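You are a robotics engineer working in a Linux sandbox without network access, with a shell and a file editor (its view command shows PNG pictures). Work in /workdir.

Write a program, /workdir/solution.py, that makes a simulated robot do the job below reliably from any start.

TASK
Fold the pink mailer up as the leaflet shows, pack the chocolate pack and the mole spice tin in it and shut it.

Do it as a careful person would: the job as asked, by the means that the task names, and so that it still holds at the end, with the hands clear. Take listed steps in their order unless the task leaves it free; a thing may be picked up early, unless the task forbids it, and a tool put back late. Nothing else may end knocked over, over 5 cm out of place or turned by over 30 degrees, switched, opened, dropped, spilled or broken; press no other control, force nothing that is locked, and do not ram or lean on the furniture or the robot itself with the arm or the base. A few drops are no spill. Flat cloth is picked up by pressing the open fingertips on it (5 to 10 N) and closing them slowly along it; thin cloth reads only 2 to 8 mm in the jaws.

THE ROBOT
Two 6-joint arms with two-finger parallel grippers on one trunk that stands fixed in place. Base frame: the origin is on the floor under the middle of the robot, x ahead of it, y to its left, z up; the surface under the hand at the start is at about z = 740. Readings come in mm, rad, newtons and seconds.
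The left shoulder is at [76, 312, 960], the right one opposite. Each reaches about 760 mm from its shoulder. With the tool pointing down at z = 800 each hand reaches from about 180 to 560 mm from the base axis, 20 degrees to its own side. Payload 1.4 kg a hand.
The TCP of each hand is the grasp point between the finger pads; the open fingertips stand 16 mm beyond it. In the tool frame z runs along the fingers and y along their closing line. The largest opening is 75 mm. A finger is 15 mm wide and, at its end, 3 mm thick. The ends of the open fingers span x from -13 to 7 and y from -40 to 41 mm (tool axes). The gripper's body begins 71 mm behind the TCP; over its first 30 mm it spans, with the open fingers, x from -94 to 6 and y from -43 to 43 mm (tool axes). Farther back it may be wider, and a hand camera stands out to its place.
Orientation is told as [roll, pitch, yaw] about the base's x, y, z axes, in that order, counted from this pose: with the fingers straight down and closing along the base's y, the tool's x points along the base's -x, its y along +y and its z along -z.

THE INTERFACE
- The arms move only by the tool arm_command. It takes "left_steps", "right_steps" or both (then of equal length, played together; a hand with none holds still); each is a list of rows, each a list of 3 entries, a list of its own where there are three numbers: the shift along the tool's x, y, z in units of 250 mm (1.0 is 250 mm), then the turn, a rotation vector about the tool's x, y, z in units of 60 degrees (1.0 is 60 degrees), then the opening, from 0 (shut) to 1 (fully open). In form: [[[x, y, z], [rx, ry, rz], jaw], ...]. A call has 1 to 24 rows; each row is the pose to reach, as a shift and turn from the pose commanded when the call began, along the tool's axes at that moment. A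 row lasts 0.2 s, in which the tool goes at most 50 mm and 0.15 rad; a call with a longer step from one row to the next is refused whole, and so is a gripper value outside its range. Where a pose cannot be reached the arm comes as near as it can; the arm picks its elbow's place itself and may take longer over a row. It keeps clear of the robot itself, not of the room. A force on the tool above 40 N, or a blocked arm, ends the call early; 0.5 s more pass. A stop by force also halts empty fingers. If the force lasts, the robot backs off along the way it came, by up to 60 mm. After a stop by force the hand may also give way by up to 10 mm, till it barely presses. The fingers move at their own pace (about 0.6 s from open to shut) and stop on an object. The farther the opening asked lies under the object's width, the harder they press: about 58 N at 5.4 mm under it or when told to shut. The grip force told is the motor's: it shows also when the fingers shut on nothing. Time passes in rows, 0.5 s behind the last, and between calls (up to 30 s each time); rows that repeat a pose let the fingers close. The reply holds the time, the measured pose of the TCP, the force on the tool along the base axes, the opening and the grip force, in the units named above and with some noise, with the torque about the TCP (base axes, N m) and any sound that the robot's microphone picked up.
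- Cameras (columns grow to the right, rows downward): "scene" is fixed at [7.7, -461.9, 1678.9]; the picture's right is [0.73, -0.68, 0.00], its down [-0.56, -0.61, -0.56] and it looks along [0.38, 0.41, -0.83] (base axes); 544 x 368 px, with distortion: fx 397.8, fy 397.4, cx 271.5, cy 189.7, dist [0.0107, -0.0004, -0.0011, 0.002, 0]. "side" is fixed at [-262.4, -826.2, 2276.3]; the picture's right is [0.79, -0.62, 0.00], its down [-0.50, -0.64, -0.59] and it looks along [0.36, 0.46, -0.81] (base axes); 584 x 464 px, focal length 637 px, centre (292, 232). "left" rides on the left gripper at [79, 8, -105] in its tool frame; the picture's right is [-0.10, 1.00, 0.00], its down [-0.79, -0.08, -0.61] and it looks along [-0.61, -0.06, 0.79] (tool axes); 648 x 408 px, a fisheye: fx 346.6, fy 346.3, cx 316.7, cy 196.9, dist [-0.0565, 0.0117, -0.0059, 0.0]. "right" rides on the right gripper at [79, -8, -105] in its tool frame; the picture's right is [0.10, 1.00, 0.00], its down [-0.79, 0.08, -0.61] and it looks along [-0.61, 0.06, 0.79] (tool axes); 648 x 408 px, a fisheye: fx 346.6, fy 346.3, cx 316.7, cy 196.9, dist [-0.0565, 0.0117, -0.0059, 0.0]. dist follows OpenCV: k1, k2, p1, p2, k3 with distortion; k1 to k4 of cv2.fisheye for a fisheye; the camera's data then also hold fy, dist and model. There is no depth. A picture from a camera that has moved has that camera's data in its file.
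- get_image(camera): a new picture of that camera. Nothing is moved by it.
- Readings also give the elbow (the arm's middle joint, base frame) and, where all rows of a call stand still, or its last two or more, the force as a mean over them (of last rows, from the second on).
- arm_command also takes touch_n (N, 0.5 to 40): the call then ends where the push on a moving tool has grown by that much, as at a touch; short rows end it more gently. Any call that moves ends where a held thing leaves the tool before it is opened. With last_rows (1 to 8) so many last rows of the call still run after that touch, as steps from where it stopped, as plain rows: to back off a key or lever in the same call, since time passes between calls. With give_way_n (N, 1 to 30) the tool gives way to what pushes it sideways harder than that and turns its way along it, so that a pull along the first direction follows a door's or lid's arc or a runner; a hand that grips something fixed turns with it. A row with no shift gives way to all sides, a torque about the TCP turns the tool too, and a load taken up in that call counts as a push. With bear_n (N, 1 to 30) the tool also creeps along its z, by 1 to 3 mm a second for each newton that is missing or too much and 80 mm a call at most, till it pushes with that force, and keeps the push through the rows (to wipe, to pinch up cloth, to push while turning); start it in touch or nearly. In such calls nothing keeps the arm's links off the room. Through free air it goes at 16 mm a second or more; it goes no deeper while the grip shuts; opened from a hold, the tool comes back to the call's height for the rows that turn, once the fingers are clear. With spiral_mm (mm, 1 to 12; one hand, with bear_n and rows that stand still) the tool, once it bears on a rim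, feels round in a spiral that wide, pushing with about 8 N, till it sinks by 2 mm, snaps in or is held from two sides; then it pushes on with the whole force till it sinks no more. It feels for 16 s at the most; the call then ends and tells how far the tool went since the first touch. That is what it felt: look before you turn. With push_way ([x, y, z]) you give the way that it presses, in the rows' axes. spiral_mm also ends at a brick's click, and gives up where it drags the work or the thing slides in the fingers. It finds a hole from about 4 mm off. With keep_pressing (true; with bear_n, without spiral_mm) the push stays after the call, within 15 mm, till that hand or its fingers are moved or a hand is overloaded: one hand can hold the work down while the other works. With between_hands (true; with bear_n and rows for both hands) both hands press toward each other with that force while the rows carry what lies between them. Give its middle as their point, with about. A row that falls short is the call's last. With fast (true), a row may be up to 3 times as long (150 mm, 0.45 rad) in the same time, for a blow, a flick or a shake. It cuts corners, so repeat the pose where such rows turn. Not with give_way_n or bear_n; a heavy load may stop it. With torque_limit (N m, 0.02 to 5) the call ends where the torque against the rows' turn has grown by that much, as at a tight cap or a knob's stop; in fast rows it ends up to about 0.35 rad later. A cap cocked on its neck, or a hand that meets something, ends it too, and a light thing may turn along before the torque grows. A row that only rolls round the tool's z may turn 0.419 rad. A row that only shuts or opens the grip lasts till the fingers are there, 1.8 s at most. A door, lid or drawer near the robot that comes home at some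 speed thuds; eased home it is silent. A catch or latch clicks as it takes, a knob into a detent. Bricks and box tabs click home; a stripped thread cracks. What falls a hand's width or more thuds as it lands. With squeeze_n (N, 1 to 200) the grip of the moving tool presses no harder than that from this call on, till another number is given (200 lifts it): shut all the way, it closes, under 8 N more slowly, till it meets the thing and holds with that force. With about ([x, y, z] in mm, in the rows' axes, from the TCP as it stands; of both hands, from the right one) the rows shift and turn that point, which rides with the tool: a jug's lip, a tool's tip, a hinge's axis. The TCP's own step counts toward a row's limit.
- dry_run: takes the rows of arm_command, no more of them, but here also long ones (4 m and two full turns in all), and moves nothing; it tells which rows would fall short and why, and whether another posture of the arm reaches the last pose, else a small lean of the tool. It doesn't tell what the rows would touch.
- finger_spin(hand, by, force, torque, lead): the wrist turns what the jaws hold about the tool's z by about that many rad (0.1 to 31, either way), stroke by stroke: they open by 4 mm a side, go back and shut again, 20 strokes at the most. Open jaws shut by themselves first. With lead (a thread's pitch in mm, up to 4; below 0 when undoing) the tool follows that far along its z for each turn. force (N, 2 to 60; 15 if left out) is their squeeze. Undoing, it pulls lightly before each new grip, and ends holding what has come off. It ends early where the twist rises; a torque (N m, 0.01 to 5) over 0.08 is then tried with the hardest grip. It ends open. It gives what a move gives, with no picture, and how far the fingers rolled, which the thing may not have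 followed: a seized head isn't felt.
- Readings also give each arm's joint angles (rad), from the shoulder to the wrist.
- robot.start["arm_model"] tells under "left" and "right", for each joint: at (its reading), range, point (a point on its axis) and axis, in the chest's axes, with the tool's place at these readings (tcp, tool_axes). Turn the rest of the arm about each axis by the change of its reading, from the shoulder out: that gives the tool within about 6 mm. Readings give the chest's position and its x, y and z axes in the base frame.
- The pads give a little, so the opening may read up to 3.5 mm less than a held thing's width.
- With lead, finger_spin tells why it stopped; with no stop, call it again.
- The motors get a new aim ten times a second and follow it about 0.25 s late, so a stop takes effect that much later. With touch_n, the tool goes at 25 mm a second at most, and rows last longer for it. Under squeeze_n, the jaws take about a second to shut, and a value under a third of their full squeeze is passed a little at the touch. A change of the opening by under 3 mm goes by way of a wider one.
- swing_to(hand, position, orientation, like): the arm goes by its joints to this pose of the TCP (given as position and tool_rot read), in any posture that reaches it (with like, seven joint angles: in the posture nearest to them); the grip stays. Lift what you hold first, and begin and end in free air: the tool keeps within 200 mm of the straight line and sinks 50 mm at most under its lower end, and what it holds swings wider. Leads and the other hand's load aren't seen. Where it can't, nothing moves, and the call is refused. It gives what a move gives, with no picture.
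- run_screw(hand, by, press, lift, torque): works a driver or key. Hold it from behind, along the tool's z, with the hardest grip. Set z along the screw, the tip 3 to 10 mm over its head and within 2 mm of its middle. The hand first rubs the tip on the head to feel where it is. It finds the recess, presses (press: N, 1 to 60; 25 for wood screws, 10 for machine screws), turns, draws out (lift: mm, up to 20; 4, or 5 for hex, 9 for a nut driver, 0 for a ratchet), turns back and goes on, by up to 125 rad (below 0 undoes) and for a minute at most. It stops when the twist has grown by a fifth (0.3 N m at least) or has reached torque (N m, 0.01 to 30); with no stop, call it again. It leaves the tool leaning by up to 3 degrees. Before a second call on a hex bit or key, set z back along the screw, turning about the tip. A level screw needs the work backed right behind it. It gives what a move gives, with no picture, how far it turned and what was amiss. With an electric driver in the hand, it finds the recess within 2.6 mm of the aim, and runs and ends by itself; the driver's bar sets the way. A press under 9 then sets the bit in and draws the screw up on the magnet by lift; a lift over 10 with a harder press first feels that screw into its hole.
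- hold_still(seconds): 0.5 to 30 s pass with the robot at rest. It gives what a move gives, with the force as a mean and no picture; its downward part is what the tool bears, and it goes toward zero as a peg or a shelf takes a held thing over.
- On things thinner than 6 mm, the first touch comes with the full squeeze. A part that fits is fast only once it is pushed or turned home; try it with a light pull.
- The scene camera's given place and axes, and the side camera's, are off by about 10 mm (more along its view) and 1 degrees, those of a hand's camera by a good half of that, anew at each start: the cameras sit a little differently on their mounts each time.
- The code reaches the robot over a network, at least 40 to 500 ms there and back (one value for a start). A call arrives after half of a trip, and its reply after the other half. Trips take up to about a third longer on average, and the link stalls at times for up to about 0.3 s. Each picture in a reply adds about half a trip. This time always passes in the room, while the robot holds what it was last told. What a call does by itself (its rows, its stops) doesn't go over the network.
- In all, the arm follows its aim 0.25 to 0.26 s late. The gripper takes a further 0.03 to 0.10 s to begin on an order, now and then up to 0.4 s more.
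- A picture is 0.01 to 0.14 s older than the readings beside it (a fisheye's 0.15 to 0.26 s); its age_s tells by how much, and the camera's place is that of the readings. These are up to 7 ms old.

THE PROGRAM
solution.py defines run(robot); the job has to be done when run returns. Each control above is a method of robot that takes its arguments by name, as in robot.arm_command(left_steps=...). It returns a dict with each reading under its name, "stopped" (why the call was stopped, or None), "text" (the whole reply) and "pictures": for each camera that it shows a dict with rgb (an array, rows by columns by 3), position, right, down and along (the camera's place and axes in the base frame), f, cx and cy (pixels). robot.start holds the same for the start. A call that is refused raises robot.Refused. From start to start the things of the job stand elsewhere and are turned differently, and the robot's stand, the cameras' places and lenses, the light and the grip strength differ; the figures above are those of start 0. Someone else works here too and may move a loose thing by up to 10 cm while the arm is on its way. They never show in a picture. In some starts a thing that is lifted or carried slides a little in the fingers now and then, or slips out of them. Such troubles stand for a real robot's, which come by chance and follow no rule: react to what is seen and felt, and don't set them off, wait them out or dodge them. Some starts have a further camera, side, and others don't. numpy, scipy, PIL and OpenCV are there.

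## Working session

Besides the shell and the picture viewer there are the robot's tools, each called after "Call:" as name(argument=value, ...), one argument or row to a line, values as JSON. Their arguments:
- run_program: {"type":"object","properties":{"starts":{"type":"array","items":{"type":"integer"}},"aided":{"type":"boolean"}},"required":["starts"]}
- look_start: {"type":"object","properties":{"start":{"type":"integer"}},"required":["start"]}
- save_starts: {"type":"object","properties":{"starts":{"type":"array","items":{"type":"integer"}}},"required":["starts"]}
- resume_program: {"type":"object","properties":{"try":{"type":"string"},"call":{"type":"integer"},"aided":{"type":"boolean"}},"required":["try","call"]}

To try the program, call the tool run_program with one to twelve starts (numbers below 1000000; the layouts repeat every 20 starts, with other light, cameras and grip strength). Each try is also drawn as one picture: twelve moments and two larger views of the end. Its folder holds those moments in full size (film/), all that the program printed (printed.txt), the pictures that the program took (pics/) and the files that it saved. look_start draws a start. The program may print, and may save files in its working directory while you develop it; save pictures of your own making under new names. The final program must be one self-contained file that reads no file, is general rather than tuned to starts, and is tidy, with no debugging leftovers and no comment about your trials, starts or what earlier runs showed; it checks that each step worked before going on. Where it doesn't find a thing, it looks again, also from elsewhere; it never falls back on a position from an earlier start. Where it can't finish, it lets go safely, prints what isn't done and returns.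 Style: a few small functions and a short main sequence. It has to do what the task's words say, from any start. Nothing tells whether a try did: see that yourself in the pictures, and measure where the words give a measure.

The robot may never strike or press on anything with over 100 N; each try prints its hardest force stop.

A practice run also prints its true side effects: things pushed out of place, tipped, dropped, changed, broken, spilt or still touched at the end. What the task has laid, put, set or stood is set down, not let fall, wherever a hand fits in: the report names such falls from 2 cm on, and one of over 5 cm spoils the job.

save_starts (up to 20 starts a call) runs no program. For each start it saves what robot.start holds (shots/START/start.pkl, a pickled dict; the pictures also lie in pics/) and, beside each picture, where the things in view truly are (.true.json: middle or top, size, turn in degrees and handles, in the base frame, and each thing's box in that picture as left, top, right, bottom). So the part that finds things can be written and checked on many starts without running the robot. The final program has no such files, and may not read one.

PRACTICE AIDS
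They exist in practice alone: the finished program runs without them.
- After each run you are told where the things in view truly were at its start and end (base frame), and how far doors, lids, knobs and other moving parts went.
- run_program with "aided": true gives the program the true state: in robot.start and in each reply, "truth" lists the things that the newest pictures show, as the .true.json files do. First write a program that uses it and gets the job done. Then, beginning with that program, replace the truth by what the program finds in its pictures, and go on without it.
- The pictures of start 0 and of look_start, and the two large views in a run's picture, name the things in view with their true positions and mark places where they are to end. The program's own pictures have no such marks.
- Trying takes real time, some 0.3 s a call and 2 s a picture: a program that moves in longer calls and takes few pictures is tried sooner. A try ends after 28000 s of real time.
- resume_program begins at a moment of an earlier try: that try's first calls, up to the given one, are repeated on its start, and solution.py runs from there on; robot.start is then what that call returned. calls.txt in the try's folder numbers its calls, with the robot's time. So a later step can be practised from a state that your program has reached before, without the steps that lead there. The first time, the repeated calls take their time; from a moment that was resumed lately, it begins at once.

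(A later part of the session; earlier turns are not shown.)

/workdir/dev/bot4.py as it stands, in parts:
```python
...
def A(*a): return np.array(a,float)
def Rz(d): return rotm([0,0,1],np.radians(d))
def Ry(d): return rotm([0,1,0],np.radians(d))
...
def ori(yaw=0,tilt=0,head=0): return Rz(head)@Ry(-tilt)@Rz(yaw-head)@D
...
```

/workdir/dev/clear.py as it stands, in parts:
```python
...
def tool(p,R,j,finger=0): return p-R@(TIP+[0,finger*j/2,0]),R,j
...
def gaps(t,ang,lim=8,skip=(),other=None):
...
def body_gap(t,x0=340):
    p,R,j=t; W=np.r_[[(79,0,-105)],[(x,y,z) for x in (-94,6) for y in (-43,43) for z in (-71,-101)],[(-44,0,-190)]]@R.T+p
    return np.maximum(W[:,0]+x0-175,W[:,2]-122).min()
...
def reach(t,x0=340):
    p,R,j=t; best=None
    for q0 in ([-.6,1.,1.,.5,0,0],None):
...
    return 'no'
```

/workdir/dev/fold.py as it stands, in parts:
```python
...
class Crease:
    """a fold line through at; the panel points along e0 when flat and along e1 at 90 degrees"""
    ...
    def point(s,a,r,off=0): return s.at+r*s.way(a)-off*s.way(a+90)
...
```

```bash
cd /workdir; cat > /tmp/a.py <<'E'
import sys; sys.path.insert(0,'/workdir/dev')
from clear import *
from fold import Crease
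c=Crease((51.5,77,1.5),U,Z,1)
R0=Rz(10)@ori(0,68,-90); f=-np.sign(R0[:,1]@-V)
hold=tool(A(-3,0,3),ori(-90,25,-30),0); print(body_gap(hold,335),reach(hold,335),reach(hold,400),gaps(hold,{'BW':105},30,skip=('base',)))
for a,roll in ((20,0),(40,15),(60,30),(80,45),(100,55),(105,50)):
    t=tool(c.point(a,42,2),Ry(-roll)@R0,75,f); print(a,roll,reach(t,340),reach(t,400),gaps(t,{'BW':a,'LBE':24},14,skip=('LBE','BW'),other=hold))
c=Crease((51.5,62,1.5),U,Z,1)
hold=tool(A(-22,-10,3),ori(-90,51,0),0)
for a,hd,lean in ((45,-90,66),(57,-92,66),(80,-100,60),(110,-100,60),(140,-100,55)):
    t=tool(c.point(a,54,6),Rz(hd+90)@ori(0,lean,-90),0); print(a,reach(t,380),reach(t,410),gaps(t,{'BW':max(a,57),'LBE':14},14,skip=('BW',),other=hold))
E
python3 /tmp/a.py | sed 's/array//g'
```

```text
69.8985100038218 [116  83  58  83  77  82] [124  77  69  79  80  75] rack/lid:14 rail/RLW:15 rail/lid:16 rail/flap:21 rack/RLW:24 rack/BW:26 fing-/table:27 motor/RLW:28 motor/lid:28 fing+/table:29
20 0 [157  69  61  66  27  76] [156  61  80  79  26  78] tip+/LLW:7 tip+/lid:8 fing+/LLW:10
40 15 [158  74  49  46  29  78] [156  68  66  58  28  80] tip+/LLW:8 fing+/LLW:8 tip+/lid:10
60 30 [159  75  38  24  31  81] [157  71  53  36  30  82] fing+/LLW:8 tip+/LLW:8 tip+/lid:11
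80 45 [160  71  29   0  34  85] [158  69  43  13  32  86] cam/table:-1 cam/LWT:1 cam/LOW:2 cam/LIW:3 tip-/Orack:6 fing-/Orail:8 tip-/Orail:10 fing+/LLW:10 tip+/LLW:10 tip+/lid:13 cam/LFE:13
100 55 [159  64  24 -18  36  88] [159  65  37  -4  33  89] cam/table:-19 cam/LIW:-2 cam/LWT:-2 tip-/Ofing+:1 tip-/Orack:2 cam/LOW:3 tip-/Orail:5 cam/LFE:5 fing-/Orail:6 stalk/table:8 rack/LLW:10 fing+/LLW:13 tip+/LLW:13 stalk/LWT:13
105 50 [160  68  24 -12  35  86] [159  68  37   2  33  87] cam/table:-11 tip-/Orack:1 tip-/Ofing+:1 tip-/Orail:3 rack/LLW:4 cam/LWT:4 fing-/Orail:4 cam/LIW:6 cam/LOW:7 fing-/LLW:7 cam/LFE:9
45 [157  56  81  72  23  97] [156  50  68  63  23  99] fing-/LLW:-7 rack/LLW:-6 rail/LLW:-4 tip-/LLW:3 fing-/LBE:4 tip-/LBE:4 fing+/LBE:5 tip+/LBE:5 tip-/lid:5 fing-/lid:8 fing+/LLW:9 tip+/LLW:9 fing+/lid:11 tip+/lid:11
57 [157  57  80  66  23 101] [156  51  67  58  23 103] fing-/LLW:-11 rack/LLW:-6 rail/LLW:-5 tip-/LLW:-3 tip+/LBE:-2 tip-/lid:-2 fing+/LBE:-1 tip-/LBE:0 fing+/LLW:1 tip+/LLW:2 fing-/LBE:2 tip+/lid:3 fing-/lid:9 fing+/lid:9
80 [159  57  72  44  28 116] [158  50  56  35  28 117] rack/LLW:-3 rail/LLW:-2 fing-/LLW:-0 tip-/lid:1 tip-/LLW:1 tip+/lid:1 tip+/LLW:2 fing+/LLW:2 tip+/LBE:3 tip-/LBE:5 fing+/LBE:5 fing-/LBE:6 fing-/lid:7 fing+/lid:9
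110 [160  63  84  52  28 115] [159  57  71  44  28 116] tip-/lid:4 tip+/lid:4 tip+/LBE:6 tip+/LLW:7 tip-/LLW:7 tip-/LBE:7 fing+/LBE:7 fing+/LLW:8 fing-/LLW:8 fing-/LBE:8 fing-/lid:10 fing+/lid:10
140 [159  68  80  59  33 112] [160  62  82  52  33 113] tip-/lid:5 tip+/lid:5 tip+/LBE:8 tip-/LLW:10 tip+/LLW:10 fing+/LBE:11 tip-/LBE:12 fing-/LBE:12 fing+/LLW:12 fing-/LLW:12
```

```bash
cd /workdir; ls dev; wc -l dev/*.py; ls runs | tail -5
```

```text
__pycache__
bot.py
bot2.py
bot3.py
bot4.py
cal.py
cal0.pkl
clear.py
fit005.pkl
fold.py
geo.py
kin.py
t.py
vis.py
   68 dev/bot.py
   77 dev/bot2.py
  107 dev/bot3.py
  109 dev/bot4.py
   73 dev/cal.py
   63 dev/clear.py
   34 dev/fold.py
   44 dev/geo.py
   34 dev/kin.py
   18 dev/t.py
   47 dev/vis.py
  674 total
028_start0
029_start0
030_start0
031_start0
032_start0
```

```bash
cd /workdir; cat dev/bot4.py; cat dev/fold.py
```

```text
from cal import *
import pickle,os,traceback
H=('left','right'); SIDE={'left':1,'right':-1}; OTHER={'left':'right','right':'left'}
TIP=np.array([3.,0,17])
def A(*a): return np.array(a,float)
def Rz(d): return rotm([0,0,1],np.radians(d))
def Ry(d): return rotm([0,1,0],np.radians(d))
def Rx(d): return rotm([1,0,0],np.radians(d))
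def cs(d): return np.cos(np.radians(d)),np.sin(np.radians(d))
def ori(yaw=0,tilt=0,head=0): return Rz(head)@Ry(-tilt)@Rz(yaw-head)@D
STIFF=A(200,300,400,30,20,10)
M=np.diag([1.,-1,1])
class Hand:
    """one hand, steered in the box frame; for the right hand the frame is mirrored, so both use the same numbers"""
    def __init__(s,b,name):
        s.b=b; s.name=name; s.T=b.T[name]; s.M=M if name=='right' else np.eye(3); s.finger=0; s.bias=np.zeros(3); s.f=np.zeros(3)
        s.cmd=s.read(); s.jaw=min(75,b.last[name+'_opening']); s.goal=s.T.true(s.q())
    @property
    def other(s): return s.b.R if s is s.b.L else s.b.L
    def read(s): return np.array(s.b.last[s.name+'_position']),Rof(s.b.last[s.name+'_tool_rot'])
    def q(s): return s.T.K.ik(*s.read(),np.array(s.b.last[s.name+'_joint angles'])[IDX])[0]
    def point(s,jaw): return s.M@(TIP+[0,s.finger*jaw/2,0])
    def local(s,p,R,jaw): return s.M@s.b.Rb.T@(p+R@s.point(jaw)-s.b.cb),s.M@s.b.Rb.T@R@s.M
    def world(s,p,R,jaw):
        Rw=s.b.Rb@s.M@R@s.M; return s.b.cb+s.b.Rb@s.M@p-Rw@s.point(jaw),Rw
    def opening(s): return s.b.last[s.name+'_opening']
    def pose(s): return s.local(*s.T.true(s.q()),min(75,max(0,s.opening())))
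    def at(s): return s.pose()[0]
    def aim(s):
        p,R=s.local(*s.goal,s.jaw); return p-s.bias,R,s.jaw,s.f
    def force(s): return s.M@s.b.Rb.T@np.array(s.b.last[s.name+'_wrist_force'])
    def bend(s,q,jaw,f):
        """how far the joints' aims have to lead for the finger to push with f"""
        p,R,J=s.T.K.jac(q); J=(J[:3]+np.cross(J[3:].T,R@s.point(jaw)).T)/1000
        return J.T@(s.b.Rb@s.M@f)/STIFF
    def line(s,pts,step=35,rstep=.12):
        out=[];a=s.aim()
        for t in pts:
            t=t if isinstance(t,tuple) and (t[0] is None or np.ndim(t[0])) else (t,)
            t=[a[i] if i>=len(t) or t[i] is None else t[i] for i in range(4)]; t[0]=np.array(t[0],float); t[3]=np.array(t[3],float)
            rv=Rot.from_matrix(a[1].T@t[1]).as_rotvec(); ang=np.linalg.norm(rv); d=np.linalg.norm(t[0]-a[0]); df=np.linalg.norm(t[3]-a[3])
            n=int(max(d/step,ang/rstep+df/14,df/5,(d+60*ang+2.5*df+abs(s.finger*(t[2]-a[2]))/2)/45))+1
            out+=[(a[0]+(t[0]-a[0])*k/n,a[1]@Rot.from_rotvec(rv*k/n).as_matrix(),a[2]+(t[2]-a[2])*k/n,a[3]+(t[3]-a[3])*k/n) for k in range(1,n+1)]; a=t
        return out
    def via(s,pts,step=35,rstep=.12,**kw): return s.b.play({s:s.line(pts,step,rstep)},**kw)
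    def go(s,p,R=None,j=None,f=None,step=35,rstep=.12,**kw): return s.via([(p,R,j,f)],step,rstep,**kw)
    def settle(s,p,tol=(1.5,1.5,.4),n=4,step=3):
        p=np.array(p,float); s.go(p,step=step)
        for _ in range(n):
            e=p-s.at(); e*=np.abs(e)>tol
            if not e.any(): break
            s.bias=s.bias+np.clip(e,-4,4); s.go(p,step=step)
    def show(s,tag=''):
        f=lambda v,n=1:','.join(f'{x:.{n}f}' for x in v); p=s.at()
        s.b.say(tag,s.name[0],f(p),'e',f(s.aim()[0]+s.bias-p,0),'r%.0f'%np.degrees(Rot.from_matrix(s.aim()[1].T@s.pose()[1]).magnitude()),'F',f(s.force(),0),'j%.0f'%s.opening(),s.b.angles())
class Bot:
    def __init__(s,robot,T):
        s.r=robot; s.last=robot.start; s.log=[]; s.T=T; s.truth={}; s.calls=0; s.shown={}
        s.Rb=np.eye(3); s.cb=np.zeros(3); s.note(s.last); s.calls=0
        s.L,s.R=Hand(s,'left'),Hand(s,'right'); s.out=open('out.txt','w')
    def say(s,*a): print(*a,file=s.out,flush=True)
    def note(s,r):
        s.calls+=1
        if 'left_position' in r: s.last=r
        s.seen={t['name'].replace('pink mailer ',''):t for t in r.get('truth',[])}; s.truth.update(s.seen)
    def frame(s,x,y,yaw): s.cb=A(x,y,740); s.Rb=Rz(yaw)
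    def true_frame(s):
        m=s.truth['pink mailer']; s.frame(*m['centre'][:2],m['yaw']+90); s.say('frame',m['centre'],m['yaw']+90)
    def play(s,paths,**kw):
        n=max(len(v) for v in paths.values()); W={}
        for h,v in paths.items():
            q=h.q(); W[h]=[]
            for p,R,j,f in v+[v[-1]]*(n-len(v)):
                pw,Rw=h.world(p+h.bias,R,j); pr,Rr,q,ok=h.T.read(pw,Rw,q)
                if not ok or h.T.K.margin(q).min()<0: raise RuntimeError(f'unreachable {h.name} {p} {rpy_of(R)} {q}')
                if f.any(): pr,Rr=h.T.K.fk(q+h.bend(q,j,f))
                W[h].append((pr,Rr,j,pw,Rw,f))
        for i in range(0,n,24):
            a={h.name+'_steps':[[list(h.cmd[1].T@(p-h.cmd[0])/250),list(Rot.from_matrix(h.cmd[1].T@R).as_rotvec()/(np.pi/3)),float(np.clip(j/75,0,1))] for p,R,j,*_ in v[i:i+24]] for h,v in W.items()}
            r=s.r.arm_command(**a,**kw); s.note(r)
            for h,v in W.items():
                w=v[i:i+24][-1]; h.cmd=w[:2]; h.jaw=w[2]; h.goal=w[3:5]; h.f=w[5]
            extra=[l for l in r['text'].split('\n') if not l.startswith(('t:','left_','right_','chest','left joints','right joints','stops so far'))]
            if extra: s.say('  EXTRA',extra)
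            if 'out of reach' in r['text']: raise RuntimeError('out of reach')
            if r['stopped']:
                for h in paths: h.cmd=h.read(); h.goal=h.T.true(h.q()); h.f=np.zeros(3)
                raise RuntimeError('stopped')
        return True
    def both(s,l,r,step=35,rstep=.12,**kw): return s.play({s.L:s.L.line(l,step,rstep),s.R:s.R.line(r,step,rstep)},**kw)
    def pic(s,cam):
        r=s.r.get_image(camera=cam); s.note(r); s.log.append((cam,r,{k:v for k,v in s.last.items() if k!='pictures'}))
        return r['pictures'][cam]
    def angles(s):
        short=lambda n:''.join(w[0] for w in n.split()).upper() if ' ' in n else n
        m=s.seen.get('pink mailer'); now={short(n):f"{t['now']:.0f}".replace('-0','0') for n,t in sorted(s.seen.items()) if 'now' in t}
        if m: now['box']="%.0f,%.0f,%.0f"%tuple(s.Rb.T@(A(*m['centre'])-s.cb)+.01)+f"/{m['yaw']+90:.0f}/t{m['tilt']}"
        o=' '.join(f'{k}={v}' for k,v in now.items() if s.shown.get(k,'0')!=v); s.shown.update(now); return o
    def mark(s,name):
        pickle.dump(dict(calls=s.calls,cb=s.cb,Rb=s.Rb,T=s.T,truth=s.truth,hands=[(h.cmd,h.jaw,h.goal,h.finger,h.bias,h.f) for h in (s.L,s.R)]),open(name+'.state','wb')); s.say('MARK',name,s.calls)
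def session(robot,body,state=None,cal='/workdir/dev/cal0.pkl'):
    b=Bot(robot,pickle.load(open(cal,'rb'))); b.frame(318.3,10,-1.8)
    if state:
        st=pickle.load(open('/workdir/runs/'+state+'.state','rb')); b.calls=st['calls']; b.cb=st['cb']; b.Rb=st['Rb']; b.truth={**st['truth'],**b.truth}
        for h,v in zip((b.L,b.R),st['hands']): h.cmd,h.jaw,h.goal,h.finger,h.bias,h.f=(*v,np.zeros(3))[:6]
    try: body(b)
    except Exception as e:
        b.say(repr(e),[f'{f.name}:{f.lineno}' for f in traceback.extract_tb(e.__traceback__)][1:])
    pickle.dump(b.log,open('log.pkl','wb'))
from bot4 import *
U,V,Z=np.eye(3); O=np.zeros(3)
def press(h,u,v,R,force=25,top=40):
    """closed fingertips hold the card down"""
    h.finger=0; h.via([(A(u,v,top),R,0),A(u,v,12)]); h.via([A(u,v,3.5),(None,None,None,-force*Z)],step=3)
def lift(h,z=60):
    p=h.aim()[0]; h.via([(None,None,None,O),A(p[0],p[1],p[2]+8),A(p[0],p[1],z)],step=20); h.bias=np.zeros(3)
def trailing(h,R,d): h.finger=-np.sign(R[:,1]@d)
def scoop(h,hinge,r,R,top,pre=5,back=7):
    """lifts the free edge that lies r beyond the crease at hinge, from the side"""
    trailing(h,R,-V); edge=hinge*[1,1,0]+r*V
    h.via([(edge+back*V+25*Z,R,75),edge+back*V+8*Z]); h.settle(edge+back*V+3.5*Z,tol=(2,1.5,.6)); h.show('down')
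    h.via([edge+back*V+1.5*Z,edge+1.5*Z,edge-pre*V+1.5*Z],step=2.5); h.show('poke')
    arc=lambda a:hinge+(r*cs(a)[0]-pre)*V+r*cs(a)[1]*Z
    a0=0
    for a in [x for x in (15,) if x<top]+[top]:
        h.via([arc(x) for x in np.linspace(a0,a,5)[1:]],step=2 if a0==0 else 4); h.show(a); a0=a
def elastic(a): return np.interp(a,[0,25,46,82,129],[0,24,27,40,47])
class Crease:
    """a fold line through at; the panel points along e0 when flat and along e1 at 90 degrees"""
    def __init__(s,at,e0,e1,k): s.at=A(*at); s.e0=e0; s.e1=e1; s.k=k
    def way(s,a): return cs(a)[0]*s.e0+cs(a)[1]*s.e1
    def point(s,a,r,off=0): return s.at+r*s.way(a)-off*s.way(a+90)
    def polar(s,p,off=0):
        x,y=(p-s.at)@s.e0,(p-s.at)@s.e1; r=np.hypot(x,y)
        return (np.degrees(np.arctan2(y,x)+np.arcsin(off/r))+60)%360-60,r
def swing(h,c,r,off,rest,a0,a1,R1=None,step=8,radial=0,drag=1.5,share=.8):
    R0=h.aim()[1]; rv=Rot.from_matrix(R0.T@(R0 if R1 is None else R1)).as_rotvec()
    pts=[]; hp=[]; o=h.other; p0,Ro,jo,fo=o.aim()
    for t in np.linspace(0,1,int(abs(a1-a0)/step)+2)[1:]:
        a=a0+(a1-a0)*t; f=c.k*np.clip(a-rest,0,elastic(a))/r*(c.way(a+90)-radial*c.way(a))
        pts.append((c.point(a,r,off),R0@Rot.from_rotvec(rv*t).as_matrix(),h.jaw,f+drag*np.sign(a1-a0)*c.way(a+90)))
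        hp.append((p0,Ro,jo,fo*Z-share*f*[1,-1,0]))
    h.b.play({h:pts,o:hp}); h.show('a=%.0f r=%.0f'%c.polar(h.at(),off))
```

```bash
cd /workdir; cat dev/geo.py dev/kin.py dev/clear.py; cat solution.py
```

```text
import numpy as np, cv2, json
from scipy.spatial.transform import Rotation as Rot
from PIL import Image
np.set_printoptions(precision=2,suppress=True,linewidth=160)
D=np.diag([-1.,1,-1])
def Rof(rpy): return Rot.from_euler('xyz',rpy).as_matrix()@D
def Rdeg(r,p,y): return Rof(np.radians([r,p,y]))
def rpy_of(R): return np.degrees(Rot.from_matrix(R@D).as_euler('xyz'))
def loadpic(path):
    path=path.replace('.png','')
    d=json.load(open(path+'.json')); d['rgb']=np.array(Image.open(path+'.png').convert('RGB'))
    return d
def camR(p):
    R=np.array([p['right'],p['down'],p['along']],float).T
    u,_,vt=np.linalg.svd(R); return u@vt
def proj_c(p,X):
    X=np.asarray(X,float); x,y,z=X[...,0],X[...,1],X[...,2]
    fy=p.get('fy',p['f']); k=p.get('dist')
    if p.get('model')=='fisheye':
        r=np.hypot(x,y)+1e-12; t=np.arctan2(r,z); t2=t*t
        s=t*(1+t2*(k[0]+t2*(k[1]+t2*(k[2]+t2*k[3]))))/r
        a,b=x*s,y*s
    else:
        a,b=x/z,y/z
        if k is not None:
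            r2=a*a+b*b; s=1+r2*(k[0]+r2*(k[1]+r2*k[4]))
            a,b=a*s+2*k[2]*a*b+k[3]*(r2+2*a*a), b*s+k[2]*(r2+2*b*b)+2*k[3]*a*b
    return np.stack([p['f']*a+p['cx'],fy*b+p['cy']],-1)
def proj(p,X): return proj_c(p,(np.asarray(X,float)-np.array(p['position']))@camR(p))
def ray_c(p,uv):
    uv=np.asarray(uv,float); fy=p.get('fy',p['f']); k=p.get('dist')
    a=(uv[...,0]-p['cx'])/p['f']; b=(uv[...,1]-p['cy'])/fy
    if p.get('model')=='fisheye':
        d=np.hypot(a,b)+1e-12; t=d.copy()
        for _ in range(12):
            t2=t*t; t=d/(1+t2*(k[0]+t2*(k[1]+t2*(k[2]+t2*k[3]))))
        s=np.sin(t)/d
        return np.stack([a*s,b*s,np.cos(t)],-1)
    x,y=a,b
    if k is not None:
        for _ in range(6):
            r2=x*x+y*y; s=1+r2*(k[0]+r2*(k[1]+r2*k[4]))
            x,y=(a-2*k[2]*x*y-k[3]*(r2+2*x*x))/s,(b-k[2]*(r2+2*y*y)-2*k[3]*x*y)/s
    v=np.stack([x,y,np.ones_like(x)],-1); return v/np.linalg.norm(v,axis=-1,keepdims=True)
from geo import *
IDX=[0,1,3,4,5,6]
def rotm(a,t):
    x,y,z=a; c,s=np.cos(t),np.sin(t); C=1-c
    return np.array([[c+x*x*C,x*y*C-z*s,x*z*C+y*s],[y*x*C+z*s,c+y*y*C,y*z*C-x*s],[z*x*C-y*s,z*y*C+x*s,c+z*z*C]])
def ortho(R):
    u,_,vt=np.linalg.svd(R); return u@vt
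class Kin:
    def __init__(s,start,h):
        m=start['arm_model'][h]; c=np.array(start['chest position'])
        s.q0=np.array(m['at'])[IDX]; s.rng=np.array(m['range'])[IDX]
        s.pt=np.array(m['point'])[IDX]+c; a=np.array(m['axis'])[IDX]; s.ax=a/np.linalg.norm(a,axis=1,keepdims=True)
        s.p0=np.array(m['tcp'])+c; s.R0=ortho(np.array(m['tool_axes']).T)
    def fk(s,q,full=False):
        R=np.eye(3); t=np.zeros(3); P=[];A=[];F=[]
        for i in range(6):
            P.append(R@s.pt[i]+t); A.append(R@s.ax[i])
            Ri=rotm(s.ax[i],q[i]-s.q0[i]); t=t+R@(s.pt[i]-Ri@s.pt[i]); R=R@Ri; F.append((R,t))
        p=R@s.p0+t
        return (p,R@s.R0,np.array(P),np.array(A),F) if full else (p,R@s.R0)
    def jac(s,q):
        p,R,P,A,_=s.fk(q,True)
        return p,R,np.vstack([np.cross(A,p-P).T,A.T])
    def ik(s,p,R,q=None,it=40):
        q=(s.q0 if q is None else q).copy()
        for _ in range(it):
            pp,RR,J=s.jac(q)
            e=np.r_[(p-pp)/200,Rot.from_matrix(R@RR.T).as_rotvec()]
            if np.abs(e).max()<1e-4: break
            J[:3]/=200
            d=np.linalg.solve(J.T@J+1e-4*np.eye(6),J.T@e)
            q+=d*min(1,.4/np.abs(d).max())
        return q,np.abs(e).max()<1e-3
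    def margin(s,q): return np.minimum(q-s.rng[:,0],s.rng[:,1]-q)
"""rough clearance checker (box frame, left-hand numbers)"""
from bot4 import *
from scipy.spatial import ConvexHull
U,V,Z=np.eye(3)
def fill(poly,step=4):
    poly=np.array(poly,float); out=[]
    for a,b in zip(poly,np.roll(poly,-1,0)): out+=list(np.linspace(a,b,int(np.linalg.norm(b-a)/2.5)+2))
    lo,hi=poly.min(0),poly.max(0)
    out+=[(x,y) for x in np.arange(lo[0],hi[0],step) for y in np.arange(lo[1],hi[1],step) if cv2.pointPolygonTest(poly.astype(np.float32),(x,y),False)>0]
    P=np.array(out); return np.r_[np.c_[P,np.zeros(len(P))],np.c_[P,np.full(len(P),3)]]
rect=lambda a,b,c,d:[(a,c),(b,c),(b,d),(a,d)]
ear=[(54.5,85),(112,85),(110,107),(96,132),(56,132)]
PAN={'base':(None,None,None,rect(-51.5,51.5,-88,88)),'FW':('base',(-51.5,0),V,rect(-113.7,-51.5,-85,85)),'BW':('base',(51.5,0),-V,rect(51.5,114.7,-85,85)),
 'lid':('BW',(114.7,0),-V,rect(114.7,214.3,-77,77)),'flap':('lid',(214.3,0),-V,[(214.3,-72.4),(250,-72.4),(271,-52),(271,52),(250,72.4),(214.3,72.4)])}
for n,s in (('L',1),('R',-1)):
    m=lambda P,k=1:[(k*u,s*v) for u,v in P]
    PAN[n+'FE']=('FW',(0,85*s),U*s,m(ear,-1)); PAN[n+'BE']=('BW',(0,85*s),U*s,m(ear))
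    PAN[n+'LW']=('lid',(0,76.7*s),U*s,m([(206,77),(188,131),(159,131),(141,118),(129,107),(120,92),(117,77)]))
    PAN[n+'OW']=('base',(0,88.2*s),U*s,m(rect(-52.8,52.8,88.2,151.3))); PAN[n+'WT']=(n+'OW',(0,151.3*s),U*s,m(rect(-50,50,151.3,158.1)))
    PAN[n+'IW']=(n+'WT',(0,158.1*s),U*s,m([(-48.5,158.1),(48.5,158.1),(45.6,218.5),(-45.6,218.5)]))
PTS={k:fill(v[3]) for k,v in PAN.items()}
def xf(n,ang):
    par,at,ax,_=PAN[n]
    if par is None: return np.eye(3),np.zeros(3)
    R,t=xf(par,ang); r=rotm(ax,np.radians(ang.get(n,0))); o=A(*at,1.5); return R@r,R@(o-r@o)+t
def panels(ang): return {n:PTS[n]@xf(n,ang)[0].T+xf(n,ang)[1] for n in PAN}
def bx(x0,x1,y0,y1,z0,z1): return [(x,y,z) for x in (x0,x1) for y in (y0,y1) for z in (z0,z1)]
def parts(j):
    sec=lambda z,x0,t,s:[(x,s*(j/2+y),z) for x in (x0,7) for y in (0,t)]
    P={}
    for s,n in ((1,'+'),(-1,'-')):
        P['tip'+n]=sec(17,-8,2.5,s)+sec(-13,-22,6.3,s); P['fing'+n]=sec(-13,-22,6.3,s)+sec(-53,-62,23,s)+sec(-69,-66,23,s)
    P['rack']=bx(-66,6,-43,43,-71,-58); P['rail']=bx(-94,6,-43,43,-101,-71); P['motor']=bx(-76,-12,-32,32,-200,-101)
    P['cam']=bx(62,100,-26,26,-125,-90); P['stalk']=bx(0,80,-8,8,-125,-105)
    return {k:np.array(v,float) for k,v in P.items()}
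def tool(p,R,j,finger=0): return p-R@(TIP+[0,finger*j/2,0]),R,j
def sd(Vs,X):
    E=ConvexHull(Vs).equations; return (X@E[:,:3].T+E[:,3]).max(1).min()
def gaps(t,ang,lim=8,skip=(),other=None):
    p,R,j=t; P=panels(ang); out=[]
    if other is not None:
        po,Ro,jo=other
        for k,v in parts(jo).items():
            w=np.random.default_rng(0).dirichlet(np.ones(len(v))*.15,300)@v; P['O'+k]=(np.r_[v,w]@Ro.T+po)*[1,-1,1]
    for k,v in parts(j).items():
        W=v@R.T+p; z=W[:,2].min()
        if z<lim and not k.startswith('tip'): out.append((z,k,'table'))
        for n,X in P.items():
            if n in skip: continue
            d=sd(W,X)
            if d<lim: out.append((d,k,n))
    return ' '.join(f'{k}/{n}:{d:.0f}' for d,k,n in sorted(out))
def body_gap(t,x0=340):
    p,R,j=t; W=np.r_[[(79,0,-105)],[(x,y,z) for x in (-94,6) for y in (-43,43) for z in (-71,-101)],[(-44,0,-190)]]@R.T+p
    return np.maximum(W[:,0]+x0-175,W[:,2]-122).min()
TL=pickle.load(open('/workdir/dev/cal0.pkl','rb'))['left']
from bot import seedq
def reach(t,x0=340):
    p,R,j=t; best=None
    for q0 in ([-.6,1.,1.,.5,0,0],None):
        q,ok=TL.K.ik(p+[x0,0,740],R,TL.K.q0.copy() if q0 is None else None,80)
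        if ok: return np.degrees(TL.K.margin(q)).round().astype(int)
    return 'no'
import sys; sys.path.insert(0,'/workdir/dev')
from fold import *
def body(b):
    L,R=b.L,b.R
    L.finger=0; L.go(A(135,160,50),ori(0,70,-90),0)
    press(R,-22,-10,ori(-90,51,0),22,top=30); R.show('hold'); b.mark('back1')
    L.via([A(138,150,24),A(141,68,19)],step=20); L.show('under'); b.pic('left')
    c=Crease((51.5,68,1.5),U,Z,12)
    Rr=Rz(-10)@ori(0,66,-90)
    for a0,a1 in ((16,60),(60,90),(90,115),(115,130),(130,143)): swing(L,c,90,6,24,a0,a1,Rr,radial=.4)
    R.show(); b.pic('left')
    swing(L,c,90,6,90,143,72,step=12); L.show('off'); b.pic('left'); b.mark('back2')
def run(robot): session(robot,body,'031_start0/back0')
```

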